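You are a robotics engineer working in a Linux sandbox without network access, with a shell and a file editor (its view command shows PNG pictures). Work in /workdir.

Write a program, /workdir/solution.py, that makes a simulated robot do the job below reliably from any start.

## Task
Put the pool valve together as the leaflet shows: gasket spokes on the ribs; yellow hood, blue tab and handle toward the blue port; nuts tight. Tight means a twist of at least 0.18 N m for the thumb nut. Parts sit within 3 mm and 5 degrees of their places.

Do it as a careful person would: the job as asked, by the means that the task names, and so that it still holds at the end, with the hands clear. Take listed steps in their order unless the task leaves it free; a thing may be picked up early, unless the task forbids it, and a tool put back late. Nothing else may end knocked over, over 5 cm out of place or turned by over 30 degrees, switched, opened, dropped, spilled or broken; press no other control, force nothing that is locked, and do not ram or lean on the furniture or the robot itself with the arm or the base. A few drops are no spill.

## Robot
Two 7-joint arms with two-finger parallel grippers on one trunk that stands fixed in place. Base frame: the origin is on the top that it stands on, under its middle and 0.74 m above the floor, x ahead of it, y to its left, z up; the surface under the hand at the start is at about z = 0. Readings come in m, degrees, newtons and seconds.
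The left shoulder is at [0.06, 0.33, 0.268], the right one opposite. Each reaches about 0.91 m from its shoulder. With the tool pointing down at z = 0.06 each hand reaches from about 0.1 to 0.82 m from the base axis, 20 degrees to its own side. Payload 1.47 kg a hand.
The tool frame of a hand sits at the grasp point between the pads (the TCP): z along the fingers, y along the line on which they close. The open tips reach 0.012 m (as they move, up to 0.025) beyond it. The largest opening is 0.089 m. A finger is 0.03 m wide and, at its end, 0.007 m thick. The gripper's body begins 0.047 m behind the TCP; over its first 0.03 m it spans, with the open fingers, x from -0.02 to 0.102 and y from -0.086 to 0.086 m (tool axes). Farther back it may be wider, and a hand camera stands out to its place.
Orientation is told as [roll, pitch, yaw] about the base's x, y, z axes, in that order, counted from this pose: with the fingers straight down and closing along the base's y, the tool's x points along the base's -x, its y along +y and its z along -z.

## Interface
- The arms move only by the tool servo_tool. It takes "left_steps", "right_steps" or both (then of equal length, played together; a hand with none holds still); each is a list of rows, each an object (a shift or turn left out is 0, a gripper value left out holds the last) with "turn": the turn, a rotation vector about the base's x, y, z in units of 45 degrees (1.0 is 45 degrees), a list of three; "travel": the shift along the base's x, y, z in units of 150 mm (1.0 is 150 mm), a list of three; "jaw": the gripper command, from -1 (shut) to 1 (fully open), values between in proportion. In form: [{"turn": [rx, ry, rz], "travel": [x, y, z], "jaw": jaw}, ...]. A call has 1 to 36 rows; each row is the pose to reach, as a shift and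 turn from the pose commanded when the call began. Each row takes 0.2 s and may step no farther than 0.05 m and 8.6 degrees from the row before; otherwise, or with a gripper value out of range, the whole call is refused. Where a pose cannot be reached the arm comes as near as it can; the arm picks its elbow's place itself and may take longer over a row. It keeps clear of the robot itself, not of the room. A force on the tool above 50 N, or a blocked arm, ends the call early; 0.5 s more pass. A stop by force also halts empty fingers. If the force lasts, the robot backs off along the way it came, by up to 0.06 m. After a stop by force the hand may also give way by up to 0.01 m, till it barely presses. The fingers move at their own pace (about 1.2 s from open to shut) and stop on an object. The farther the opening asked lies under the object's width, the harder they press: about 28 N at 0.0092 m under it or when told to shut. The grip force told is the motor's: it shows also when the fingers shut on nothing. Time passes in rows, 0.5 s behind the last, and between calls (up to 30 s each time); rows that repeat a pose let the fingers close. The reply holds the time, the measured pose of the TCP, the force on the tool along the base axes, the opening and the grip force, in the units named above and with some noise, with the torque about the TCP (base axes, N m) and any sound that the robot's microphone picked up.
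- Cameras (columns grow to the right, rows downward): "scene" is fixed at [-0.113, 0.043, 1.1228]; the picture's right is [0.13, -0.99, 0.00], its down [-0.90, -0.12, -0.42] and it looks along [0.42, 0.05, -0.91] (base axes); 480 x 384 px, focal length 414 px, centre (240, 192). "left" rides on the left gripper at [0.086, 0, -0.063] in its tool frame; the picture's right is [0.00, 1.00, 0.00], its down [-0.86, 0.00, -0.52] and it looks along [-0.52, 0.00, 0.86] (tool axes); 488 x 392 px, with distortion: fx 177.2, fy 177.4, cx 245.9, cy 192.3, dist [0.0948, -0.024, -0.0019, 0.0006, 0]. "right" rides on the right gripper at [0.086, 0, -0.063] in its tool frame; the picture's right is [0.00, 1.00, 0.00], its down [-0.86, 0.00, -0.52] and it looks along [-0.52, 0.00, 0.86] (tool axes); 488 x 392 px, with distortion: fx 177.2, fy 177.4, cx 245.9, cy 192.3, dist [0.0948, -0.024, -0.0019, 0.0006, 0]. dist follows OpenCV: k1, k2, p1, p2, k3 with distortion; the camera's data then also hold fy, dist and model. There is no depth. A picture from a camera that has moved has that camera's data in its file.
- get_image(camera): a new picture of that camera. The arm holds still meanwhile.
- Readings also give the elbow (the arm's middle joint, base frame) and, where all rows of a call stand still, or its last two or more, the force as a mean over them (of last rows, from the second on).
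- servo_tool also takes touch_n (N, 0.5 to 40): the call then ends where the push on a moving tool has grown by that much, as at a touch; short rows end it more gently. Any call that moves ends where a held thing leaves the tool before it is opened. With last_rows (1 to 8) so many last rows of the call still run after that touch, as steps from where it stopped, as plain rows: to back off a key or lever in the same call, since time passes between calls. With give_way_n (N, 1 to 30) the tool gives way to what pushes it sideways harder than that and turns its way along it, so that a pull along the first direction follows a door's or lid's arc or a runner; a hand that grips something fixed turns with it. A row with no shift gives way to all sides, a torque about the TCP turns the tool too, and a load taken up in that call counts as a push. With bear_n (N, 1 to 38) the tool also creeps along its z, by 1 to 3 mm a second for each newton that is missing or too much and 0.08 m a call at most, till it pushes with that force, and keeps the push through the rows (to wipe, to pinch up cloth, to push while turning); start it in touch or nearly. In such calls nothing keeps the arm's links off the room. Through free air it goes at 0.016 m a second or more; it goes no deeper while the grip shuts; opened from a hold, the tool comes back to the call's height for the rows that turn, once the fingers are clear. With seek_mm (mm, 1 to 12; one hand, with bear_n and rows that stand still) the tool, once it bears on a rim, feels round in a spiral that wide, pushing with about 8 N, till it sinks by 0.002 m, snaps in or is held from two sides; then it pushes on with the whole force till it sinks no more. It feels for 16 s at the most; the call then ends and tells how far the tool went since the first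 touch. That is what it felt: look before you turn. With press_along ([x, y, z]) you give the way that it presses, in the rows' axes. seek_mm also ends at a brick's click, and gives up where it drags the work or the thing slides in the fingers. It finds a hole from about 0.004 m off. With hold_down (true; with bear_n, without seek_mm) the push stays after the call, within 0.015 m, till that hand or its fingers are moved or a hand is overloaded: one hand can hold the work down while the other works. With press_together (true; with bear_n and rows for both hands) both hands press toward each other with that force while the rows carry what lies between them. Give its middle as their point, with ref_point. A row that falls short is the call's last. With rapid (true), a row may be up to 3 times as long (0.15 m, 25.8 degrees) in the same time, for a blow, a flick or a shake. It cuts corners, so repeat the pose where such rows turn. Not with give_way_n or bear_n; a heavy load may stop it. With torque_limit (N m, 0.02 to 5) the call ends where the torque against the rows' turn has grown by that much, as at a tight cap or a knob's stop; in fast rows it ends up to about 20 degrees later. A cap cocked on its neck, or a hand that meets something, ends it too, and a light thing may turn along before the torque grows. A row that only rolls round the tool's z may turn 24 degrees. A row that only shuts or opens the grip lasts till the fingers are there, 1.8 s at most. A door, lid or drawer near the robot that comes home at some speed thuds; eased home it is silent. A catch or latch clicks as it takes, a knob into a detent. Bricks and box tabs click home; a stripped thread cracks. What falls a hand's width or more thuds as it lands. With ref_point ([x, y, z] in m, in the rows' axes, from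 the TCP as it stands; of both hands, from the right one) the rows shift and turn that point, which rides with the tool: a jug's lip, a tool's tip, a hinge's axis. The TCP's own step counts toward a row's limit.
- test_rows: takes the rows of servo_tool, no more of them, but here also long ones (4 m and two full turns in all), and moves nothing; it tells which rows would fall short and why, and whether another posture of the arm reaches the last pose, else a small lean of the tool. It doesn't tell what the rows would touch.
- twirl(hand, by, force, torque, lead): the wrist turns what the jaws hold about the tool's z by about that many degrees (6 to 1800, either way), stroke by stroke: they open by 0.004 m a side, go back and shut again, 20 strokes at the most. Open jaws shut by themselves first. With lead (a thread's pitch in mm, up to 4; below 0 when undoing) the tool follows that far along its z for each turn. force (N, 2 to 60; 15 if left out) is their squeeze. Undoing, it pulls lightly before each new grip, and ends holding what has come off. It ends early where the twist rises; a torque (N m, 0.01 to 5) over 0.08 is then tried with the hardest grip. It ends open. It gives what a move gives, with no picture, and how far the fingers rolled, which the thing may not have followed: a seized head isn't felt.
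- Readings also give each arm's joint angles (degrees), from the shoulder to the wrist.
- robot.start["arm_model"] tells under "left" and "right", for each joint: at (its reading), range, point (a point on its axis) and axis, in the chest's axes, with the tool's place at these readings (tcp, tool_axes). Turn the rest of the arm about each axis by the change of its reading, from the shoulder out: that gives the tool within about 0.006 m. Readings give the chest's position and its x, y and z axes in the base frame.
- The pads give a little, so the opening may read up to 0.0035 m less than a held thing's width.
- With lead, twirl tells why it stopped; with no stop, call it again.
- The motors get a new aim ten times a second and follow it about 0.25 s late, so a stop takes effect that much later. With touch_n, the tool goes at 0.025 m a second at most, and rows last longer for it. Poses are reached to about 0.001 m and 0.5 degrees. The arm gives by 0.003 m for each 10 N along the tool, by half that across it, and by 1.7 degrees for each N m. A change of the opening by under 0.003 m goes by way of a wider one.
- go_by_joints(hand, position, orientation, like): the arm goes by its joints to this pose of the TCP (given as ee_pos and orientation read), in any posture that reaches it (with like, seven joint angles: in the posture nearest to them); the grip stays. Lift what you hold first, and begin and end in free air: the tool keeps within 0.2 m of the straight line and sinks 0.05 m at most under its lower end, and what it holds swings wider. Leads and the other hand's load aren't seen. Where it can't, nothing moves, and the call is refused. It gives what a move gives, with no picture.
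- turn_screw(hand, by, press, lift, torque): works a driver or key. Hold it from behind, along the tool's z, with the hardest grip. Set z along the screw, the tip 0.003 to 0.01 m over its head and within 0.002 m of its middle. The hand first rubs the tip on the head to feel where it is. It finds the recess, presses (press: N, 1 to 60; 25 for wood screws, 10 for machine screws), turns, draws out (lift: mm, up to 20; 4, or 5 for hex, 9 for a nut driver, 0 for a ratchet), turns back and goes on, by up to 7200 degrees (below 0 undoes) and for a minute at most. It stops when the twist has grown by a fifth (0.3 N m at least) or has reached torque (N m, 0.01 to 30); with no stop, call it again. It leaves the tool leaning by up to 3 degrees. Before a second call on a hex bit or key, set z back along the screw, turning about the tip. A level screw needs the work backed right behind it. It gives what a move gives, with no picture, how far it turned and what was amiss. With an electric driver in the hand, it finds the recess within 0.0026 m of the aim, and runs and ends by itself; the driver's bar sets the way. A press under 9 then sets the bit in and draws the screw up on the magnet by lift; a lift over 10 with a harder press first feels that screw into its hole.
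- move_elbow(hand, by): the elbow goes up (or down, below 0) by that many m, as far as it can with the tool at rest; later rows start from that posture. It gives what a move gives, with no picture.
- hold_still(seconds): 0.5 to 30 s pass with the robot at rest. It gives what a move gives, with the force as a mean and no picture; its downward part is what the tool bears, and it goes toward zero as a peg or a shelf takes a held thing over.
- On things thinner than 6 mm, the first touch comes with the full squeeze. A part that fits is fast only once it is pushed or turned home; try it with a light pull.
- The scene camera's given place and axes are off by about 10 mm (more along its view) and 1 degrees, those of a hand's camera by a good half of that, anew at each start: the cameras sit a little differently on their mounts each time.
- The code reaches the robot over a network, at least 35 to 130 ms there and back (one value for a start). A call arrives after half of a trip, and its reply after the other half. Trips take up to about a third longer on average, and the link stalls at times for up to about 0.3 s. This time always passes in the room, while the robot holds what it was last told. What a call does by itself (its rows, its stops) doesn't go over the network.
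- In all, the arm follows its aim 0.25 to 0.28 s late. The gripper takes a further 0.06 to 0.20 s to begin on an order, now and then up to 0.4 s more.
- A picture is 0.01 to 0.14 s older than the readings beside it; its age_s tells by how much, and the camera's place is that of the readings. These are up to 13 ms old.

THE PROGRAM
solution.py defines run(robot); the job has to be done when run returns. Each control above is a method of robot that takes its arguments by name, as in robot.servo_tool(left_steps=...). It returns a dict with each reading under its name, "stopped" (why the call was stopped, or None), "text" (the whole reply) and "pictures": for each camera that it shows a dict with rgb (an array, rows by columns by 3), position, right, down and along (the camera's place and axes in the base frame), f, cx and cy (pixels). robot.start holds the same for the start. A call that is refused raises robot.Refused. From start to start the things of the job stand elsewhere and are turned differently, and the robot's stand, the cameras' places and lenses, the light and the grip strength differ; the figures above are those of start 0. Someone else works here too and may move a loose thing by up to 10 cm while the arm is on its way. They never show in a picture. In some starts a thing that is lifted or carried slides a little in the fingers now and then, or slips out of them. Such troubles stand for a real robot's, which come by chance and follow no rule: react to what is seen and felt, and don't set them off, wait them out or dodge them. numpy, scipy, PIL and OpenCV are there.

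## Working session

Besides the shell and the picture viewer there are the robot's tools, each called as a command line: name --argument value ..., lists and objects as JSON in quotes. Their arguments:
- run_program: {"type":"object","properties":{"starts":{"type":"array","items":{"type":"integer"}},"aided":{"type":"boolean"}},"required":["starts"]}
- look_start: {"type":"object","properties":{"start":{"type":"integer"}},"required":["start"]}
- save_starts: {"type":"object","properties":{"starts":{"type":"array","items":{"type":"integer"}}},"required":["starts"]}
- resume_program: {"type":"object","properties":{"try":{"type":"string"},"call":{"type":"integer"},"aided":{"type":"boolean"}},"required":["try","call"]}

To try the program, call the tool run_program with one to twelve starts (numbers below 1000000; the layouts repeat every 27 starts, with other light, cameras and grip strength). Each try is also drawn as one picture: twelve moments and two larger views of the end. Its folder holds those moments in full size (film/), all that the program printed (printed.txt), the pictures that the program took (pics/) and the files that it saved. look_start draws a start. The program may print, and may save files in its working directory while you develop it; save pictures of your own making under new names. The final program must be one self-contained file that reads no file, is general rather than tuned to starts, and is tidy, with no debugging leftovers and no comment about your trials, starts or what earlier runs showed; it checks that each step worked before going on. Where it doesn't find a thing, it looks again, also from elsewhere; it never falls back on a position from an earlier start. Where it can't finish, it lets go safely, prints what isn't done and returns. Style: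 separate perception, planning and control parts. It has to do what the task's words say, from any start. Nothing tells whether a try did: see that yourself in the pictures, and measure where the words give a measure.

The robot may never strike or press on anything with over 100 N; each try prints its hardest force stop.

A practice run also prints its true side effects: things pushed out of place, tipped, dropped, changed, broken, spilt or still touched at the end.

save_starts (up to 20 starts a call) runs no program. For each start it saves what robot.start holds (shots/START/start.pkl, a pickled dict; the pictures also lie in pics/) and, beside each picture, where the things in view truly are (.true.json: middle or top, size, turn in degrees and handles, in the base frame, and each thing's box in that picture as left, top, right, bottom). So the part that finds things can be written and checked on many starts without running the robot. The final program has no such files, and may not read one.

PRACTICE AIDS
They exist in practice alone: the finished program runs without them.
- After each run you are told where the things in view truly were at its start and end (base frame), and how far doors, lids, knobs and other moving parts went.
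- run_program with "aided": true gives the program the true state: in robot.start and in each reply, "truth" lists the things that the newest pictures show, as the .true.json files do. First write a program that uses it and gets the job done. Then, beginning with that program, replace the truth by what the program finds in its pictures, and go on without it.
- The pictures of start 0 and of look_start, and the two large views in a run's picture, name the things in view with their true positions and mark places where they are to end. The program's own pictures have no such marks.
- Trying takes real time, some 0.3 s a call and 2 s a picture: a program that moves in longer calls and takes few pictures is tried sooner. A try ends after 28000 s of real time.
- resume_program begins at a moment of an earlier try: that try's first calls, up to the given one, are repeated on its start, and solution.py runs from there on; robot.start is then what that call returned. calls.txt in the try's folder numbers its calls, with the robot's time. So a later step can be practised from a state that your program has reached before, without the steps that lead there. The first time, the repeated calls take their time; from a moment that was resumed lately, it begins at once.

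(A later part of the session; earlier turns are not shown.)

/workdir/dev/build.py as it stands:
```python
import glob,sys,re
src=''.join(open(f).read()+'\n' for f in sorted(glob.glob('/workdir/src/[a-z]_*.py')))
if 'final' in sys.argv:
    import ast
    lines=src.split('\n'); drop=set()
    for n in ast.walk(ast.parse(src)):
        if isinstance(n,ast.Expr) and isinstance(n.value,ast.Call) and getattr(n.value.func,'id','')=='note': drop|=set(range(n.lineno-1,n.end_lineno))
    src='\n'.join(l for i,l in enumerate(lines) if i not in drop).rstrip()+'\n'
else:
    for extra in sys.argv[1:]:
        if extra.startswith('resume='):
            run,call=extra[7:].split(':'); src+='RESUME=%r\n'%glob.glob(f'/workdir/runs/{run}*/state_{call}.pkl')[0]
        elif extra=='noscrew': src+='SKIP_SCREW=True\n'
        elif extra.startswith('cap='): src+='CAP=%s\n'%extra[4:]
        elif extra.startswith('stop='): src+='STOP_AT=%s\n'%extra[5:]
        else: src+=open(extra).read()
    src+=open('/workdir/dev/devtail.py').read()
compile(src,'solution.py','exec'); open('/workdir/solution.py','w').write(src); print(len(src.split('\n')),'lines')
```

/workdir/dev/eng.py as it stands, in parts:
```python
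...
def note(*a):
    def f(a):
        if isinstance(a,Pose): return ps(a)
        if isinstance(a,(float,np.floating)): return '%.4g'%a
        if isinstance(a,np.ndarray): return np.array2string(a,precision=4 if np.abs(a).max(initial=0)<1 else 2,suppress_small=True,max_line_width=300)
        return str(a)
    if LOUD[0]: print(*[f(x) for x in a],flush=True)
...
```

run_program --starts '[252,253,254,255]' --aided true

```text
start 252: the program ran to its end; ended at 491 s after 257 calls; force stops 0; side effects: none; picture: runs/046_start252/film.png
truly, at the start (base frame, m): spoked gasket middle [0.444, 0.309, 0.004], turned 157.0 degrees; valve rotor middle [0.394, 0.497, 0.053], turned -162.0 degrees; thrust washer middle [0.441, 0.06, 0.003], turned -154.0 degrees; valve spring middle [0.45, 0.139, 0.012], turned -13.0 degrees; valve cover middle [0.223, -0.171, 0.021], turned 90.0 degrees; valve handle middle [0.43, -0.14, 0.03], turned -81.0 degrees; handle pin middle [0.386, -0.262, 0.018], turned -101.0 degrees; thumb nut middle [0.176, -0.036, 0.009], turned 77.0 degrees; thumb nut middle [0.267, -0.421, 0.009], turned 153.0 degrees; thumb nut middle [0.238, -0.002, 0.009], turned -79.0 degrees; thumb nut middle [0.464, -0.261, 0.009], turned -33.0 degrees; pin holder middle [0.386, -0.262, 0.009], turned -101.0 degrees; leaflet middle [0.635, 0.067, 0.133], turned -90.0 degrees; handle rest middle [0.423, -0.094, 0.017], turned -81.0 degrees; gasket rest middle [0.29, 0.31, 0.006], turned -90.0 degrees
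truly, at the end (base frame, m): spoked gasket middle [0.444, 0.309, 0.004], turned 157.0 degrees; valve rotor middle [0.394, 0.497, 0.053], turned -162.0 degrees; thrust washer middle [0.441, 0.06, 0.003], turned -154.0 degrees; valve spring middle [0.45, 0.139, 0.012], turned -13.0 degrees; valve cover middle [0.223, -0.171, 0.021], turned 90.0 degrees; valve handle middle [0.43, -0.14, 0.03], turned -81.0 degrees; handle pin middle [0.386, -0.262, 0.018], turned -101.0 degrees; thumb nut middle [0.176, -0.036, 0.009], turned 77.0 degrees; thumb nut middle [0.67, -0.297, 0.009], turned 158.0 degrees; thumb nut middle [0.238, -0.002, 0.009], turned -79.0 degrees; thumb nut middle [0.464, -0.261, 0.009], turned -33.0 degrees; pin holder middle [0.386, -0.262, 0.009], turned -101.0 degrees; handle rest middle [0.423, -0.094, 0.017], turned -81.0 degrees; leaflet middle [0.635, 0.067, 0.133], turned -90.0 degrees
Setback: lost on purpose.
Setback: lost on purpose.
Setback: the nut slipped out of the fingers.
Stopped: step too long. Not fitted: nut.
The right hand could not be taken clear: step too long.
END clock 491 real 444

start 253: the program ran to its end; ended at 494 s after 214 calls; force stops 0; side effects: none; picture: runs/046_start253/film.png
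truly, at the start (base frame, m): spoked gasket middle [0.428, 0.125, 0.004], turned -171.0 degrees; valve rotor middle [0.091, 0.195, 0.052], turned -105.0 degrees; thrust washer middle [0.48, 0.278, 0.003], turned -77.0 degrees; valve spring middle [0.185, 0.047, 0.012], turned -61.0 degrees; valve cover middle [0.253, -0.258, 0.021], turned 79.0 degrees; valve handle middle [0.453, -0.301, 0.013], turned 175.0 degrees; handle pin middle [0.421, -0.383, 0.018], turned -94.0 degrees; thumb nut middle [0.496, -0.377, 0.009], turned 47.0 degrees; thumb nut middle [0.337, -0.45, 0.009], turned -56.0 degrees; thumb nut middle [0.204, -0.471, 0.009], turned -152.0 degrees; thumb nut middle [0.434, -0.489, 0.009], turned -100.0 degrees; leaflet middle [0.639, -0.037, 0.133], turned -92.0 degrees; pin holder middle [0.421, -0.383, 0.009], turned -94.0 degrees; handle rest middle [0.43, -0.224, 0.017], turned -90.0 degrees; gasket rest middle [0.29, 0.16, 0.006], turned -90.0 degrees; rotor rest middle [0.164, 0.214, 0.011], turned -73.0 degrees
truly, at the end (base frame, m): spoked gasket middle [0.428, 0.125, 0.004], turned -171.0 degrees; valve rotor middle [0.09, 0.191, 0.052], turned -108.0 degrees; thrust washer middle [0.48, 0.278, 0.003], turned -77.0 degrees; valve spring middle [0.185, 0.047, 0.012], turned -61.0 degrees; valve cover middle [0.253, -0.258, 0.021], turned 79.0 degrees; valve handle middle [0.453, -0.301, 0.013], turned 175.0 degrees; thumb nut middle [0.645, -0.539, 0.009], turned -57.0 degrees; rotor rest middle [0.164, 0.214, 0.011], turned -73.0 degrees; gasket rest middle [0.29, 0.16, 0.006], turned -90.0 degrees
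Setback: lost on purpose.
Setback: the fingers missed the nut.
Setback: the fingers missed the nut.
Setback: the left arm has no clear way.
Setback: the left arm has no clear way.
Stopped: step too long. Not fitted: nut.
The right hand could not be taken clear: step too long.
END clock 494 real 488

start 254: the program ran to its end; ended at 443 s after 236 calls; force stops 0; side effects: none; picture: runs/046_start254/film.png
truly, at the start (base frame, m): spoked gasket middle [0.395, -0.008, 0.01], turned -5.0 degrees; valve rotor middle [0.231, 0.211, 0.052], turned -49.0 degrees; thrust washer middle [0.427, -0.164, 0.003], turned 11.0 degrees; valve spring middle [0.182, -0.068, 0.012], turned 92.0 degrees; valve cover middle [0.074, -0.488, 0.021], turned 176.0 degrees; valve handle middle [0.45, -0.256, 0.022], turned -148.0 degrees; handle pin middle [0.392, -0.525, 0.018], turned -81.0 degrees; thumb nut middle [0.19, -0.362, 0.009], turned -84.0 degrees; thumb nut middle [0.107, -0.627, 0.009], turned 57.0 degrees; thumb nut middle [0.485, -0.39, 0.009], turned 161.0 degrees; thumb nut middle [0.299, -0.453, 0.009], turned 40.0 degrees; gasket rest middle [0.29, -0.04, 0.006], turned -90.0 degrees; rotor rest middle [0.165, 0.137, 0.011], turned -114.0 degrees
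truly, at the end (base frame, m): spoked gasket middle [0.395, -0.008, 0.01], turned -5.0 degrees; valve rotor middle [0.231, 0.211, 0.052], turned -49.0 degrees; thrust washer middle [0.427, -0.164, 0.003], turned 11.0 degrees; valve spring middle [0.182, -0.068, 0.012], turned 92.0 degrees; valve cover middle [0.074, -0.488, 0.021], turned 176.0 degrees; valve handle middle [0.45, -0.256, 0.022], turned -148.0 degrees; handle pin middle [0.392, -0.525, 0.018], turned -81.0 degrees; thumb nut middle [0.19, -0.362, 0.009], turned -84.0 degrees; thumb nut middle [0.51, -0.57, 0.009], turned -121.0 degrees; thumb nut middle [0.485, -0.39, 0.009], turned 161.0 degrees; thumb nut middle [0.299, -0.453, 0.009], turned 40.0 degrees; pin holder middle [0.392, -0.525, 0.009], turned -81.0 degrees; handle rest middle [0.43, -0.424, 0.017], turned -90.0 degrees; leaflet middle [0.631, -0.246, 0.133], turned -93.0 degrees
Setback: lost on purpose.
Setback: lost on purpose.
Stopped: far enough. Not fitted: nut.
END clock 442 real 408

start 255: the program ran to its end; ended at 203 s after 112 calls; force stops 0; side effects: none; picture: runs/046_start255/film.png
truly, at the start (base frame, m): spoked gasket middle [0.493, 0.212, 0.004], turned -122.0 degrees; valve rotor middle [0.476, 0.406, 0.052], turned 142.0 degrees; thrust washer middle [0.201, 0.303, 0.003], turned -122.0 degrees; valve spring middle [0.139, 0.201, 0.012], turned 43.0 degrees; valve cover middle [0.243, -0.147, 0.021], turned 27.0 degrees; valve handle middle [0.541, -0.16, 0.013], turned 179.0 degrees; handle pin middle [0.492, -0.241, 0.018], turned -106.0 degrees; thumb nut middle [0.271, -0.414, 0.009], turned -31.0 degrees; thumb nut middle [0.374, -0.298, 0.009], turned 87.0 degrees; thumb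 nut middle [0.428, 0.039, 0.009], turned 96.0 degrees; thumb nut middle [0.274, -0.341, 0.009], turned 6.0 degrees; pin holder middle [0.492, -0.241, 0.009], turned -106.0 degrees; handle rest middle [0.48, -0.074, 0.017], turned -90.0 degrees; gasket rest middle [0.34, 0.31, 0.006], turned -90.0 degrees; leaflet middle [0.694, 0.103, 0.133], turned -91.0 degrees
truly, at the end (base frame, m): spoked gasket middle [0.493, 0.212, 0.004], turned -122.0 degrees; valve rotor middle [0.476, 0.406, 0.052], turned 142.0 degrees; thrust washer middle [0.201, 0.303, 0.003], turned -122.0 degrees; valve spring middle [0.139, 0.201, 0.012], turned 43.0 degrees; valve cover middle [0.243, -0.147, 0.021], turned 27.0 degrees; valve handle middle [0.541, -0.16, 0.013], turned 179.0 degrees; handle pin middle [0.492, -0.241, 0.018], turned -106.0 degrees; thumb nut middle [0.6, -0.328, 0.009], turned -33.0 degrees; thumb nut middle [0.374, -0.298, 0.009], turned 87.0 degrees; thumb nut middle [0.428, 0.039, 0.009], turned 96.0 degrees; thumb nut middle [0.274, -0.341, 0.009], turned 6.0 degrees; pin holder middle [0.492, -0.241, 0.009], turned -106.0 degrees; handle rest middle [0.48, -0.074, 0.017], turned -90.0 degrees
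Setback: the nut slipped out of the fingers.
Setback: the nut slipped out of the fingers.
Stopped: far enough. Not fitted: nut.
END clock 203 real 196
```

```bash
cd /workdir; cp final_v3.py solution.py; for s in 252 253 254 255; do echo == $s; awk '/STEP .* nut/{f=1} /Traceback/{f=0} f' runs/046_start$s/notes.txt | grep -v "picture\|travel\|settled\|before nut\|regard nut\|loose nut" | cut -c1-190 ; done
```

```text
== 252
  68.9 STEP 0 nut after call 44 
  68.9 choose nut (267.5 -419.9 0.5 y-0.0 t0.5) to_seat 1.75 right (270.3 -421.2 31.6 y-19.9 t172.9) | err [ 0.5  1.  -0. ] true y153 t0
 112.6   track nut 0.7494 (266.6 -420.8 -0.6 y-4.9 t0.4) 2 | err [-0.4  0.2 -1.1] true y153 t0
 119.9   at grip [-0.1825  0.2981  0.2229] None 
 121.3   clasp nut 0.0255 0.0252 
 129.4 FAULT dropped (642.5 -389.2 62.4 y-0.2 t179.7) 
 129.4 SETBACK lost on purpose 
 141.5 find nut [ 0.34   -0.1001  0.1085] 0.1224 (510.3 -285.1 12.6 y-0.2 t90.0) | err [ 46.3 -32.6   3.6] true y-33 t0
 156.6 find nut [ 0.29    0.0999 -0.    ] 0.1332 (262.1 253.9 12.9 y-49.7 t89.3) | err [ 17.6 250.4   4. ] true y-79 t0
 169.7 find nut [ 0.45  -0.132  0.   ] 0 (250.0 -8.0 0.0 y0.0 t0.0) | err [12.  -6.  -0.5] true y-79 t0
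 179.6 find nut [ 0.2   -0.132  0.   ] 0.2189 (414.9 -92.9 12.8 y-109.3 t90.0) | err [-57.1 171.    3.8] true y-33 t0
 191.2   track nut 0.01008 (420.3 -97.2 11.6 y-123.6 t87.7) 2 | err [-50.8 168.5   3. ] true y-33 t0
 205.6 find nut [0.45  0.096 0.   ] 0.1385 (281.1 243.6 5.9 y-156.1 t50.5) | err [ 40.4 251.6   2.3] true y-79 t0
 217.3 find nut [0.2   0.096 0.   ] 0.3429 (398.0 -72.8 12.6 y-3.8 t89.8) | err [159.4 -79.3   3.7] true y-79 t0
 233.2   track nut 0.01409 (406.8 -80.3 8.5 y5.2 t81.0) 2 | err [-56.4 172.4   0.8] true y-33 t0
 245.3 find nut [ 0.45 -0.36  0.  ] 0.7318 (648.2 -387.9 12.2 y101.5 t89.6) | err [-2.5 -0.2  0.2] true y101 t90
 245.3 choose nut (648.2 -387.9 12.6 y101.5 t89.6) table 2.156 right (659.4 -385.6 29.6 y11.5 t179.6) | err [-2.5 -0.2  0.6] true y101 t90
 261.5   track nut 0.8147 (649.8 -388.4 11.6 y101.5 t90.3) 2 | err [-0.8 -0.7 -0.5] true y101 t90
 268.9   at grip [-0.4042  0.7778 -0.2138] None 
 270.3   clasp nut 0.0242 0.0252 
 271.8 choose nut (591.5 -360.0 12.6 y90.0 t90.0) to_seat 6.557 right (609.9 -360.0 33.7 y-0.0 t152.0) | err [-59.   26.    0.6] true y101 t90
 275.5    final nut (591.0 -361.6 70.7 y90.1 t90.3) | err [-0.5  0.4 -1.3] true y91 t90
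 281.5 choose nut (590.8 -361.6 12.6 y89.6 t90.2) to_seat 6.577 right (609.4 -361.7 33.7 y-0.4 t151.8) | err [ -0.7   0.4 -59.4] true y91 t90
 289.2   track nut 0.9043 (590.9 -362.4 12.3 y89.6 t90.5) 2 | err [ 0.4 -0.4  0.3] true y90 t90
 298.9   at grip [0.33 0.62 1.01] None 
 300.3   clasp nut 0.0238 0.0252 
 305.6 FAULT dropped (678.3 -291.9 72.2 y0.1 t179.8) 
 305.6 SETBACK lost on purpose 
 318.3 find nut [ 0.34   -0.1001  0.1085] 0.1119 (397.2 -96.1 12.9 y138.3 t90.0) | err [-61.1 171.2   3.9] true y-33 t0
 333.3 find nut [ 0.29    0.0999 -0.    ] 0.1145 (393.3 -108.9 13.3 y128.4 t89.2) | err [-64.  157.4   4.5] true y-33 t0
 346.4 find nut [ 0.45  -0.132  0.   ] 0.1456 (547.3 -326.5 12.6 y75.1 t90.0) | err [ 91.5 -67.7   3.6] true y-33 t0
 356.8 find nut [ 0.2   -0.132  0.   ] 0.2338 (396.6 -111.4 12.7 y100.8 t90.1) | err [-59.  151.2   3.7] true y-33 t0
 369.1   track nut 0.3126 (430.3 -124.4 11.3 y94.2 t90.7) 2 | err [-25.2 137.2   2.2] true y-33 t0
 383.7 find nut [0.45  0.096 0.   ] 0.1236 (269.7 241.2 12.6 y170.2 t88.8) | err [ 33.1 251.6   3.8] true y-79 t0
 395.5 find nut [0.2   0.096 0.   ] 0.3482 (398.3 -85.3 -0.1 y-0.5 t0.5) | err [160.3 -83.3  -0.6] true y-79 t0
 411.2   track nut 0.2211 (419.9 -139.0 5.5 y8.9 t49.8) 2 | err [-43.1 115.6   2. ] true y-33 t0
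 427.3 find nut [ 0.45 -0.36  0.  ] 0 (418.0 -188.0 0.0 y0.0 t0.0) | err [-46.   73.   -0.5] true y-33 t0
 435.9 find nut [ 0.2  -0.36  0.  ] 0.2002 (380.3 -304.1 5.9 y144.0 t49.6) | err [-79.9 -37.9   2.4] true y-33 t0
 441.4 find nut [ 0.66  -0.132  0.   ] 0.8357 (669.5 -292.0 0.2 y-0.1 t0.5) | err [ 0.6 -0.  -0.3] true y159 t0
 441.4 choose nut (669.5 -292.0 0.2 y0.0 t0.5) to_seat 0.1055 right (669.8 -292.0 29.7 y-0.0 t179.5) | err [ 0.6 -0.  -0.3] true y159 t0
 453.5   track nut 0.8628 (669.4 -292.2 -0.2 y17.3 t0.3) 2 | err [ 0.5 -0.2 -0.7] true y159 t0
 463.4   at grip [ 0.4178  0.0109 -0.4228] None 
 464.8   clasp nut 0.0243 0.0252 
 466.3 SETBACK the nut slipped out of the fingers 
 478.0 find nut [ 0.6689 -0.2915  0.0673] 0.8269 (670.1 -296.6 0.1 y-0.0 t0.5) | err [ 0.1  0.3 -0.4] true y158 t0
 478.0 choose nut (670.1 -296.6 0.1 y0.0 t0.5) to_seat 0.1011 right (670.2 -296.8 29.6 y-0.0 t179.5) | err [ 0.1  0.3 -0.4] true y158 t0
 485.7   track nut 0.8789 (670.2 -296.6 -0.4 y-19.0 t0.4) 2 | err [ 0.2  0.4 -0.9] true y158 t0
== 253
  69.0 STEP 0 nut after call 41 
  69.0 choose nut (435.0 -488.2 1.4 y-0.0 t1.5) to_seat 0.7651 right (434.6 -488.8 30.9 y-30.0 t178.5) | err [0.9 0.7 0.9] true y-100 t0
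 102.0   track nut 0.7855 (433.7 -489.0 -1.1 y4.1 t0.3) 2 | err [-0.3 -0.  -1.6] true y-100 t0
 108.6   at grip [ 0.5321  0.5722 -0.3235] None 
 110.2   clasp nut 0.0241 0.0252 
 116.2 FAULT dropped (645.3 -539.4 59.5 y0.0 t179.9) 
 116.2 SETBACK lost on purpose 
 131.2 find nut [ 0.34   -0.2499  0.1085] 0.3536 (422.1 -249.6 25.6 y-31.0 t89.4) | err [-78.2 120.2  16.7] true y47 t0
 146.5   track nut 0.4633 (429.8 -271.1 18.5 y-179.1 t107.9) 1 | err [-66.2 114.    6.9] true y47 t0
 159.2 find nut [ 0.29   -0.0499 -0.    ] 0.07698 (429.4 58.4 11.7 y-91.2 t93.6) | err [-75.1 435.6   2.1] true y47 t0
 171.2 find nut [ 0.45 -0.28  0.  ] 0.2833 (428.9 -254.7 11.4 y21.8 t90.0) | err [-63.9 114.4   2.4] true y47 t0
 182.4   track nut 0.2463 (433.7 -272.3 11.3 y-173.2 t91.7) 2 | err [-63.3 113.1   2. ] true y47 t0
 193.7 find nut [ 0.2  -0.28  0.  ] 0.173 (401.7 -266.0 12.0 y137.5 t92.3) | err [-88.6 117.3   2.6] true y47 t0
 204.0 find nut [ 0.45  -0.052  0.   ] 0 (418.0 -160.0 0.0 y0.0 t0.0) | err [-78.  217.   -0.5] true y47 t0
 214.4 find nut [ 0.2   -0.052  0.   ] 0.5277 (95.2 132.6 33.3 y168.9 t89.7) | err [-107.2  611.9   24.3] true y-152 t0
 232.8   track nut 0.696 (90.0 136.3 44.5 y139.5 t89.2) 1 | err [-108.5  613.8   35.6] true y-152 t0
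 232.8 choose nut (90.0 136.3 44.5 y139.5 t89.2) table 4.865 right (100.3 138.3 64.7 y-40.3 t165.0) | err [-108.5  613.8   35.6] true y-152 t0
 254.8   track rotor 0.84 (100.3 199.5 16.0 y-105.1 t16.8) 2 | err [-0.8  1.1 -0.6] true y-105 t17
 254.8   track nut 0.631 (92.0 134.8 44.6 y141.2 t88.9) 3 | err [-239.7  591.4   35.7] true y-56 t0
 264.6   at grip [-0.5585  0.3587  0.8313] None 
 265.9   clasp nut 0 0.017 
 269.2 SETBACK the fingers missed the nut 
 272.0 choose nut (92.0 134.8 44.6 y141.2 t88.9) table 5.559 right (102.5 136.7 65.9 y-38.2 t152.0) | err [-239.7  591.4   35.7] true y-56 t0
 285.6   track rotor 0.8506 (100.3 198.6 16.4 y-105.3 t16.5) 2 | err [-0.6  0.2 -0.2] true y-105 t17
 285.6   track nut 0.4312 (103.3 146.8 48.6 y-0.4 t179.5) 2 | err [-233.6  596.9   31.1] true y-56 t0
 285.6 choose nut (103.3 146.8 48.6 y180.0 t179.5) to_other_hand 9.761 right (114.6 146.8 61.2 y-179.9 t135.5) | err [-233.6  596.9   31.1] true y-56 t0
 305.0   track rotor 0.8992 (100.2 198.2 16.1 y-104.9 t16.9) 2 | err [-1.  -0.2 -0.5] true y-105 t17
 305.0   track nut 0.3867 (103.0 147.1 48.9 y0.2 t179.7) 4 | err [-234.   597.1   31.4] true y-56 t0
 318.6   at grip [-1.64 -0.14 -1.12] None 
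 320.0   clasp nut 0.0002 0.0252 
 323.1 SETBACK the fingers missed the nut 
 326.0 choose nut (103.0 147.1 48.9 y180.0 t179.7) to_other_hand 11.37 right (114.4 147.1 61.3 y179.8 t134.8) | err [-234.   597.1   31.4] true y-56 t0
 340.1   track rotor 0.8779 (98.6 194.0 15.8 y-106.9 t16.1) 2 | err [-1.1 -0.4 -0.7] true y-108 t16
 340.1   track nut 0.4067 (106.6 154.1 36.9 y-76.6 t50.3) 2 | err [-236.7  602.6   33.4] true y-56 t0
 340.1 choose nut (106.6 154.1 36.9 y-76.7 t50.3) to_table_unturned 4.057 right (101.6 144.0 63.9 y-70.0 t160.0) | err [-236.7  602.6   33.4] true y-56 t0
 357.5   track rotor 0.8302 (98.7 195.2 15.8 y-107.2 t16.2) 2 | err [-1.1  0.9 -0.7] true y-108 t16
 357.5   track nut 0.5224 (95.6 147.8 49.5 y-1.5 t178.5) 4 | err [-241.4  598.1   32. ] true y-56 t0
 357.5 choose nut (95.6 147.8 49.5 y180.0 t178.5) to_table_unturned 4.415 right (103.7 145.2 62.7 y-20.0 t160.0) | err [-241.4  598.1   32. ] true y-56 t0
 371.9   track rotor 0.8529 (98.6 194.7 15.5 y-107.6 t16.1) 2 | err [-1.   0.3 -0.9] true y-108 t16
 371.9   track nut 0.5181 (109.4 143.4 44.7 y-73.6 t88.7) 4 | err [-235.7  591.    35.9] true y-56 t0
 371.9 choose nut (109.4 143.4 44.7 y-73.6 t88.7) to_seat 6.33 left (82.2 135.4 62.7 y-163.6 t136.3) | err [-235.7  591.    35.9] true y-56 t0
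 384.8 SETBACK the left arm has no clear way 
 384.8 choose nut (109.4 143.4 44.7 y-73.6 t88.7) to_seat 6.489 left (82.2 135.4 62.7 y16.4 t136.3) | err [-235.7  591.    35.9] true y-56 t0
 387.1 SETBACK the left arm has no clear way 
 387.1 choose nut (109.4 143.4 44.7 y-73.6 t88.7) to_other_hand 10.8 right (121.6 147.0 55.8 y16.4 t133.7) | err [-235.7  591.    35.9] true y-56 t0
 401.8   track rotor 0.7967 (98.4 193.9 15.7 y-107.0 t18.3) 1 | err [-2.7 -0.3 -1.2] true y-108 t16
 401.8   track nut 0.4263 (93.4 142.0 27.0 y-10.2 t2.2) 3 | err [-243.9  591.8   26.5] true y-56 t0
 401.8 choose nut (93.4 142.0 27.0 y-0.0 t2.2) to_seat 3.079 left (92.4 138.3 58.0 y-89.7 t171.6) | err [-243.9  591.8   26.5] true y-56 t0
 420.8   track rotor 0.8225 (99.0 194.8 15.7 y-107.4 t16.1) 2 | err [-0.6  0.2 -0.8] true y-108 t16
 420.8   track nut 0.6169 (84.6 151.0 48.9 y-11.1 t178.8) 2 | err [-252.3  601.2   31.4] true y-56 t0
 420.8 choose nut (84.6 151.0 48.9 y180.0 t178.8) to_table_unturned 4.82 left (86.2 142.8 62.2 y-80.0 t160.0) | err [-252.3  601.2   31.4] true y-56 t0
 436.6   track rotor 0.7991 (98.8 195.1 15.7 y-107.3 t16.1) 2 | err [-0.9  0.6 -0.7] true y-108 t16
 436.6   track nut 0.5858 (95.6 155.7 42.6 y-24.7 t89.8) 4 | err [-244.9  598.    33.6] true y-56 t0
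 436.6 choose nut (95.6 155.7 42.6 y-24.7 t89.8) table 5.699 right (98.5 145.2 63.8 y-24.8 t152.0) | err [-244.9  598.    33.6] true y-56 t0
 462.5   track rotor 0.8492 (98.7 195.3 15.5 y-107.2 t16.3) 2 | err [-1.1  1.  -1. ] true y-108 t16
 462.5   track nut 0.4817 (97.8 147.3 48.4 y0.8 t179.6) 4 | err [-239.3  597.3   30.9] true y-56 t0
 462.5 choose nut (97.8 147.3 48.4 y180.0 t179.6) to_other_hand 11.59 right (109.2 147.3 60.8 y-179.9 t134.6) | err [-239.3  597.3   30.9] true y-56 t0
 485.8   track rotor 0.8757 (98.6 193.8 15.8 y-107.5 t15.9) 2 | err [-1.  -0.5 -0.6] true y-108 t16
 485.8   track nut 0.5203 (101.5 148.9 49.1 y0.8 t178.9) 4 | err [-235.6  598.8   31.6] true y-56 t0
== 254
  70.0 STEP 0 nut after call 44 
  70.0 choose nut (107.6 -626.3 0.8 y-0.0 t0.8) to_seat 1.681 right (107.2 -626.5 30.3 y-80.0 t179.2) | err [0.5 0.6 0.3] true y57 t0
 105.2   track nut 0.7539 (106.7 -627.6 0.0 y11.8 t0.9) 2 | err [-0.2 -0.5 -0.5] true y57 t0
 112.4   at grip [ 0.3471 -0.8835 -0.1972] None 
 113.8   clasp nut 0.0262 0.0252 
 122.2 FAULT dropped (640.2 -670.3 60.2 y-0.2 t180.0) 
 122.2 SETBACK lost on purpose 
 134.6 find nut [ 0.3399 -0.45    0.1085] 0.1909 (451.4 -315.3 12.7 y-140.0 t88.8) | err [-39.1  81.2   3.9] true y161 t0
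 150.5 find nut [ 0.2899 -0.25    0.    ] 0.3439 (492.5 -264.4 12.1 y-141.2 t90.2) | err [  2.2 132.3   3.1] true y161 t0
 164.5   track nut 0.1295 (495.5 -250.1 16.8 y0.0 t179.5) 2 | err [ 10.5 140.   -0.7] true y161 t0
 178.5 find nut [ 0.45  -0.429  0.   ] 0.2458 (496.0 -258.9 0.6 y0.5 t0.4) | err [1.110e+01 1.311e+02 1.000e-01] true y161 t0
 188.9   track nut 0.3226 (508.3 -255.3 12.4 y-123.2 t89.1) 1 | err [ 16.2 139.4   3.6] true y161 t0
 205.0 find nut [ 0.2   -0.429  0.   ] 0.2236 (81.3 -632.8 12.6 y-82.6 t89.7) | err [-226.1 -180.9    3.6] true y40 t0
 216.6   track nut 0.0574 (108.3 -593.6 5.3 y-170.3 t47.5) 2 | err [-191.8 -134.4    2.1] true y40 t0
 226.8 find nut [ 0.45 -0.64  0.  ] 0.7427 (637.2 -670.9 0.6 y-4.7 t1.1) | err [-1.7 -0.7  0.1] true y138 t0
 226.8 choose nut (637.2 -670.9 0.6 y0.0 t1.1) to_seat 0.8683 right (637.5 -670.4 30.0 y-30.0 t178.9) | err [-1.7 -0.7  0.1] true y138 t0
 235.3   track nut 0.8775 (638.6 -670.4 -0.3 y4.3 t0.7) 2 | err [-0.3 -0.4 -0.8] true y138 t0
 241.6   at grip [-0.0132 -0.2256  0.9227] None 
 242.8   clasp nut 0.0257 0.0252 
 248.2 FAULT dropped (679.9 -569.2 69.9 y0.3 t179.9) 
 248.2 SETBACK lost on purpose 
 261.6 find nut [ 0.3399 -0.45    0.1085] 0.1706 (447.8 -317.3 12.4 y-166.0 t89.8) | err [-39.2  80.9   3.4] true y161 t0
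 278.4 find nut [ 0.2899 -0.25    0.    ] 0.3325 (490.5 -266.5 12.8 y-144.1 t90.3) | err [  0.5 130.4   3.7] true y161 t0
 292.2   track nut 0.1149 (493.1 -254.0 16.3 y-0.6 t179.8) 2 | err [  8.1 136.   -1.2] true y161 t0
 305.0 find nut [ 0.45  -0.429  0.   ] 0.2534 (494.3 -260.1 -0.6 y0.2 t0.4) | err [  9.3 129.9  -1.1] true y161 t0
 315.1   track nut 0.3426 (508.2 -254.5 12.5 y-124.0 t89.0) 1 | err [ 16.1 140.2   3.6] true y161 t0
 331.5 find nut [ 0.2   -0.429  0.   ] 0.2411 (80.8 -636.6 12.6 y-99.0 t89.8) | err [-226.6 -182.3    3.7] true y40 t0
 343.4   track nut 0.03807 (129.2 -588.7 6.3 y-148.5 t49.4) 2 | err [-173.2 -130.2    2.8] true y40 t0
 353.7 find nut [ 0.45 -0.64  0.  ] 0.1157 (429.0 -464.7 17.0 y-0.1 t179.3) | err [-56.  -74.8  -0.5] true y161 t0
 365.7 find nut [ 0.2  -0.64  0.  ] 0 (36.0 -748.0 0.0 y0.0 t0.0) | err [-263.  -295.    -0.5] true y40 t0
 376.8 find nut [ 0.45  -0.218  0.   ] 0.2118 (504.8 -258.8 13.0 y-129.3 t85.0) | err [ 13.2 136.6   4.8] true y161 t0
 389.0   track nut 0.2056 (507.3 -253.6 10.1 y-140.9 t82.3) 2 | err [ 16.9 142.9   2.2] true y161 t0
 400.2 find nut [ 0.2   -0.218  0.   ] 0.1526 (332.9 -14.9 3.3 y-144.4 t48.1) | err [-155.8  380.3   -0. ] true y161 t0
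 408.6 find nut [ 0.66  -0.429  0.   ] 0.8083 (680.7 -568.8 0.3 y-5.2 t0.8) | err [-0.2  0.2 -0.2] true y159 t0
 408.6 choose nut (680.7 -568.8 0.3 y0.0 t0.8) to_seat 1.343 right (680.1 -571.7 31.4 y-110.1 t173.2) | err [-0.2  0.2 -0.2] true y159 t0
 417.6   track nut 0.8253 (680.8 -569.5 -0.5 y10.9 t0.8) 2 | err [-0.2 -0.4 -1. ] true y159 t0
 426.9   at grip [ 0.0817 -0.1133  0.8247] None 
 428.1   clasp nut 0.026 0.0252 
== 255
  70.9 STEP 0 nut after call 42 
  70.9 choose nut (272.4 -412.5 2.4 y-0.0 t1.2) to_seat 1.744 right (274.7 -413.9 33.5 y-19.9 t173.6) | err [1.2 1.4 1.9] true y-31 t0
 103.7   track nut 0.7733 (271.2 -413.7 0.0 y-0.2 t0.8) 2 | err [ 0.1  0.2 -0.5] true y-31 t0
 112.6   at grip [-1.03  0.6  -0.44] None 
 114.1   clasp nut 0.0255 0.0252 
 118.3    call 58 servo_tool stopped in row 9 (right hand): the held thing left the tool; the commanded pose is now the measured one [] 
 118.3 SETBACK the nut slipped out of the fingers 
 130.0 find nut [ 0.5798 -0.4253  0.1093] 0.7419 (394.6 -434.8 0.3 y-1.2 t0.6) | err [ 0.7  0.1 -0.2] true y-36 t0
 130.0 choose nut (394.6 -434.8 0.3 y0.0 t0.6) to_seat 0.5794 right (394.8 -435.0 29.8 y-20.0 t179.4) | err [ 0.7  0.1 -0.2] true y-36 t0
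 140.1   track nut 0.818 (394.2 -435.4 -0.3 y-0.0 t0.3) 2 | err [ 0.3 -0.4 -0.8] true y-36 t0
 150.2   at grip [ 0.6479  0.1524 -0.0194] None 
 151.7   clasp nut 0.0242 0.0252 
 155.9 SETBACK the nut slipped out of the fingers 
 167.6 find nut [ 0.7297 -0.2923  0.1285] 0.7693 (727.0 -294.6 0.6 y1.4 t0.4) | err [-0.   0.3  0.1] true y-23 t0
 167.6 choose nut (727.0 -294.6 0.6 y-0.0 t0.4) to_seat 0.1025 right (726.9 -294.8 30.1 y-0.0 t179.6) | err [-0.   0.3  0.1] true y-23 t0
 175.9   track nut 0.8317 (727.0 -294.0 0.4 y-8.2 t1.0) 2 | err [ 0.1  0.8 -0.1] true y-23 t0
 186.0   at grip [-0.35  0.65  1.16] None 
 187.4   clasp nut 0.0241 0.0252 
```

```bash
cd /workdir; python3 dev/build.py final; python3 dev/unused.py; grep -c "note(\|traceback\|truth\|pickle\|open(" solution.py; diff final_v3.py solution.py; cp solution.py cand_v4.py
```

```text
2465 lines
unused []
undefined []
long []
0
363c363
< WORK_AREA = np.array([(0.0, -0.84), (0.74, 0.84)])
---
> WORK_AREA = np.array([(0.0, -0.84), (0.86, 0.84)])
1089c1089
<         leaflet.pose = pose.shifted(-0.004 * pose.R[:, 1])
---
>         leaflet.pose = pose.shifted(-0.004 * np.sign(pose.R[0, 1]) * pose.R[:, 1])
2001c2001
<         spread = [np.array([x, y, 0.0]) for x in (0.45, 0.2) for y in np.linspace(low + 0.2, high - 0.2, 5)]
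---
>         spread = [np.array([x, y, 0.0]) for x in (0.45, 0.2, 0.66) for y in np.linspace(low + 0.2, high - 0.2, 5)]
```

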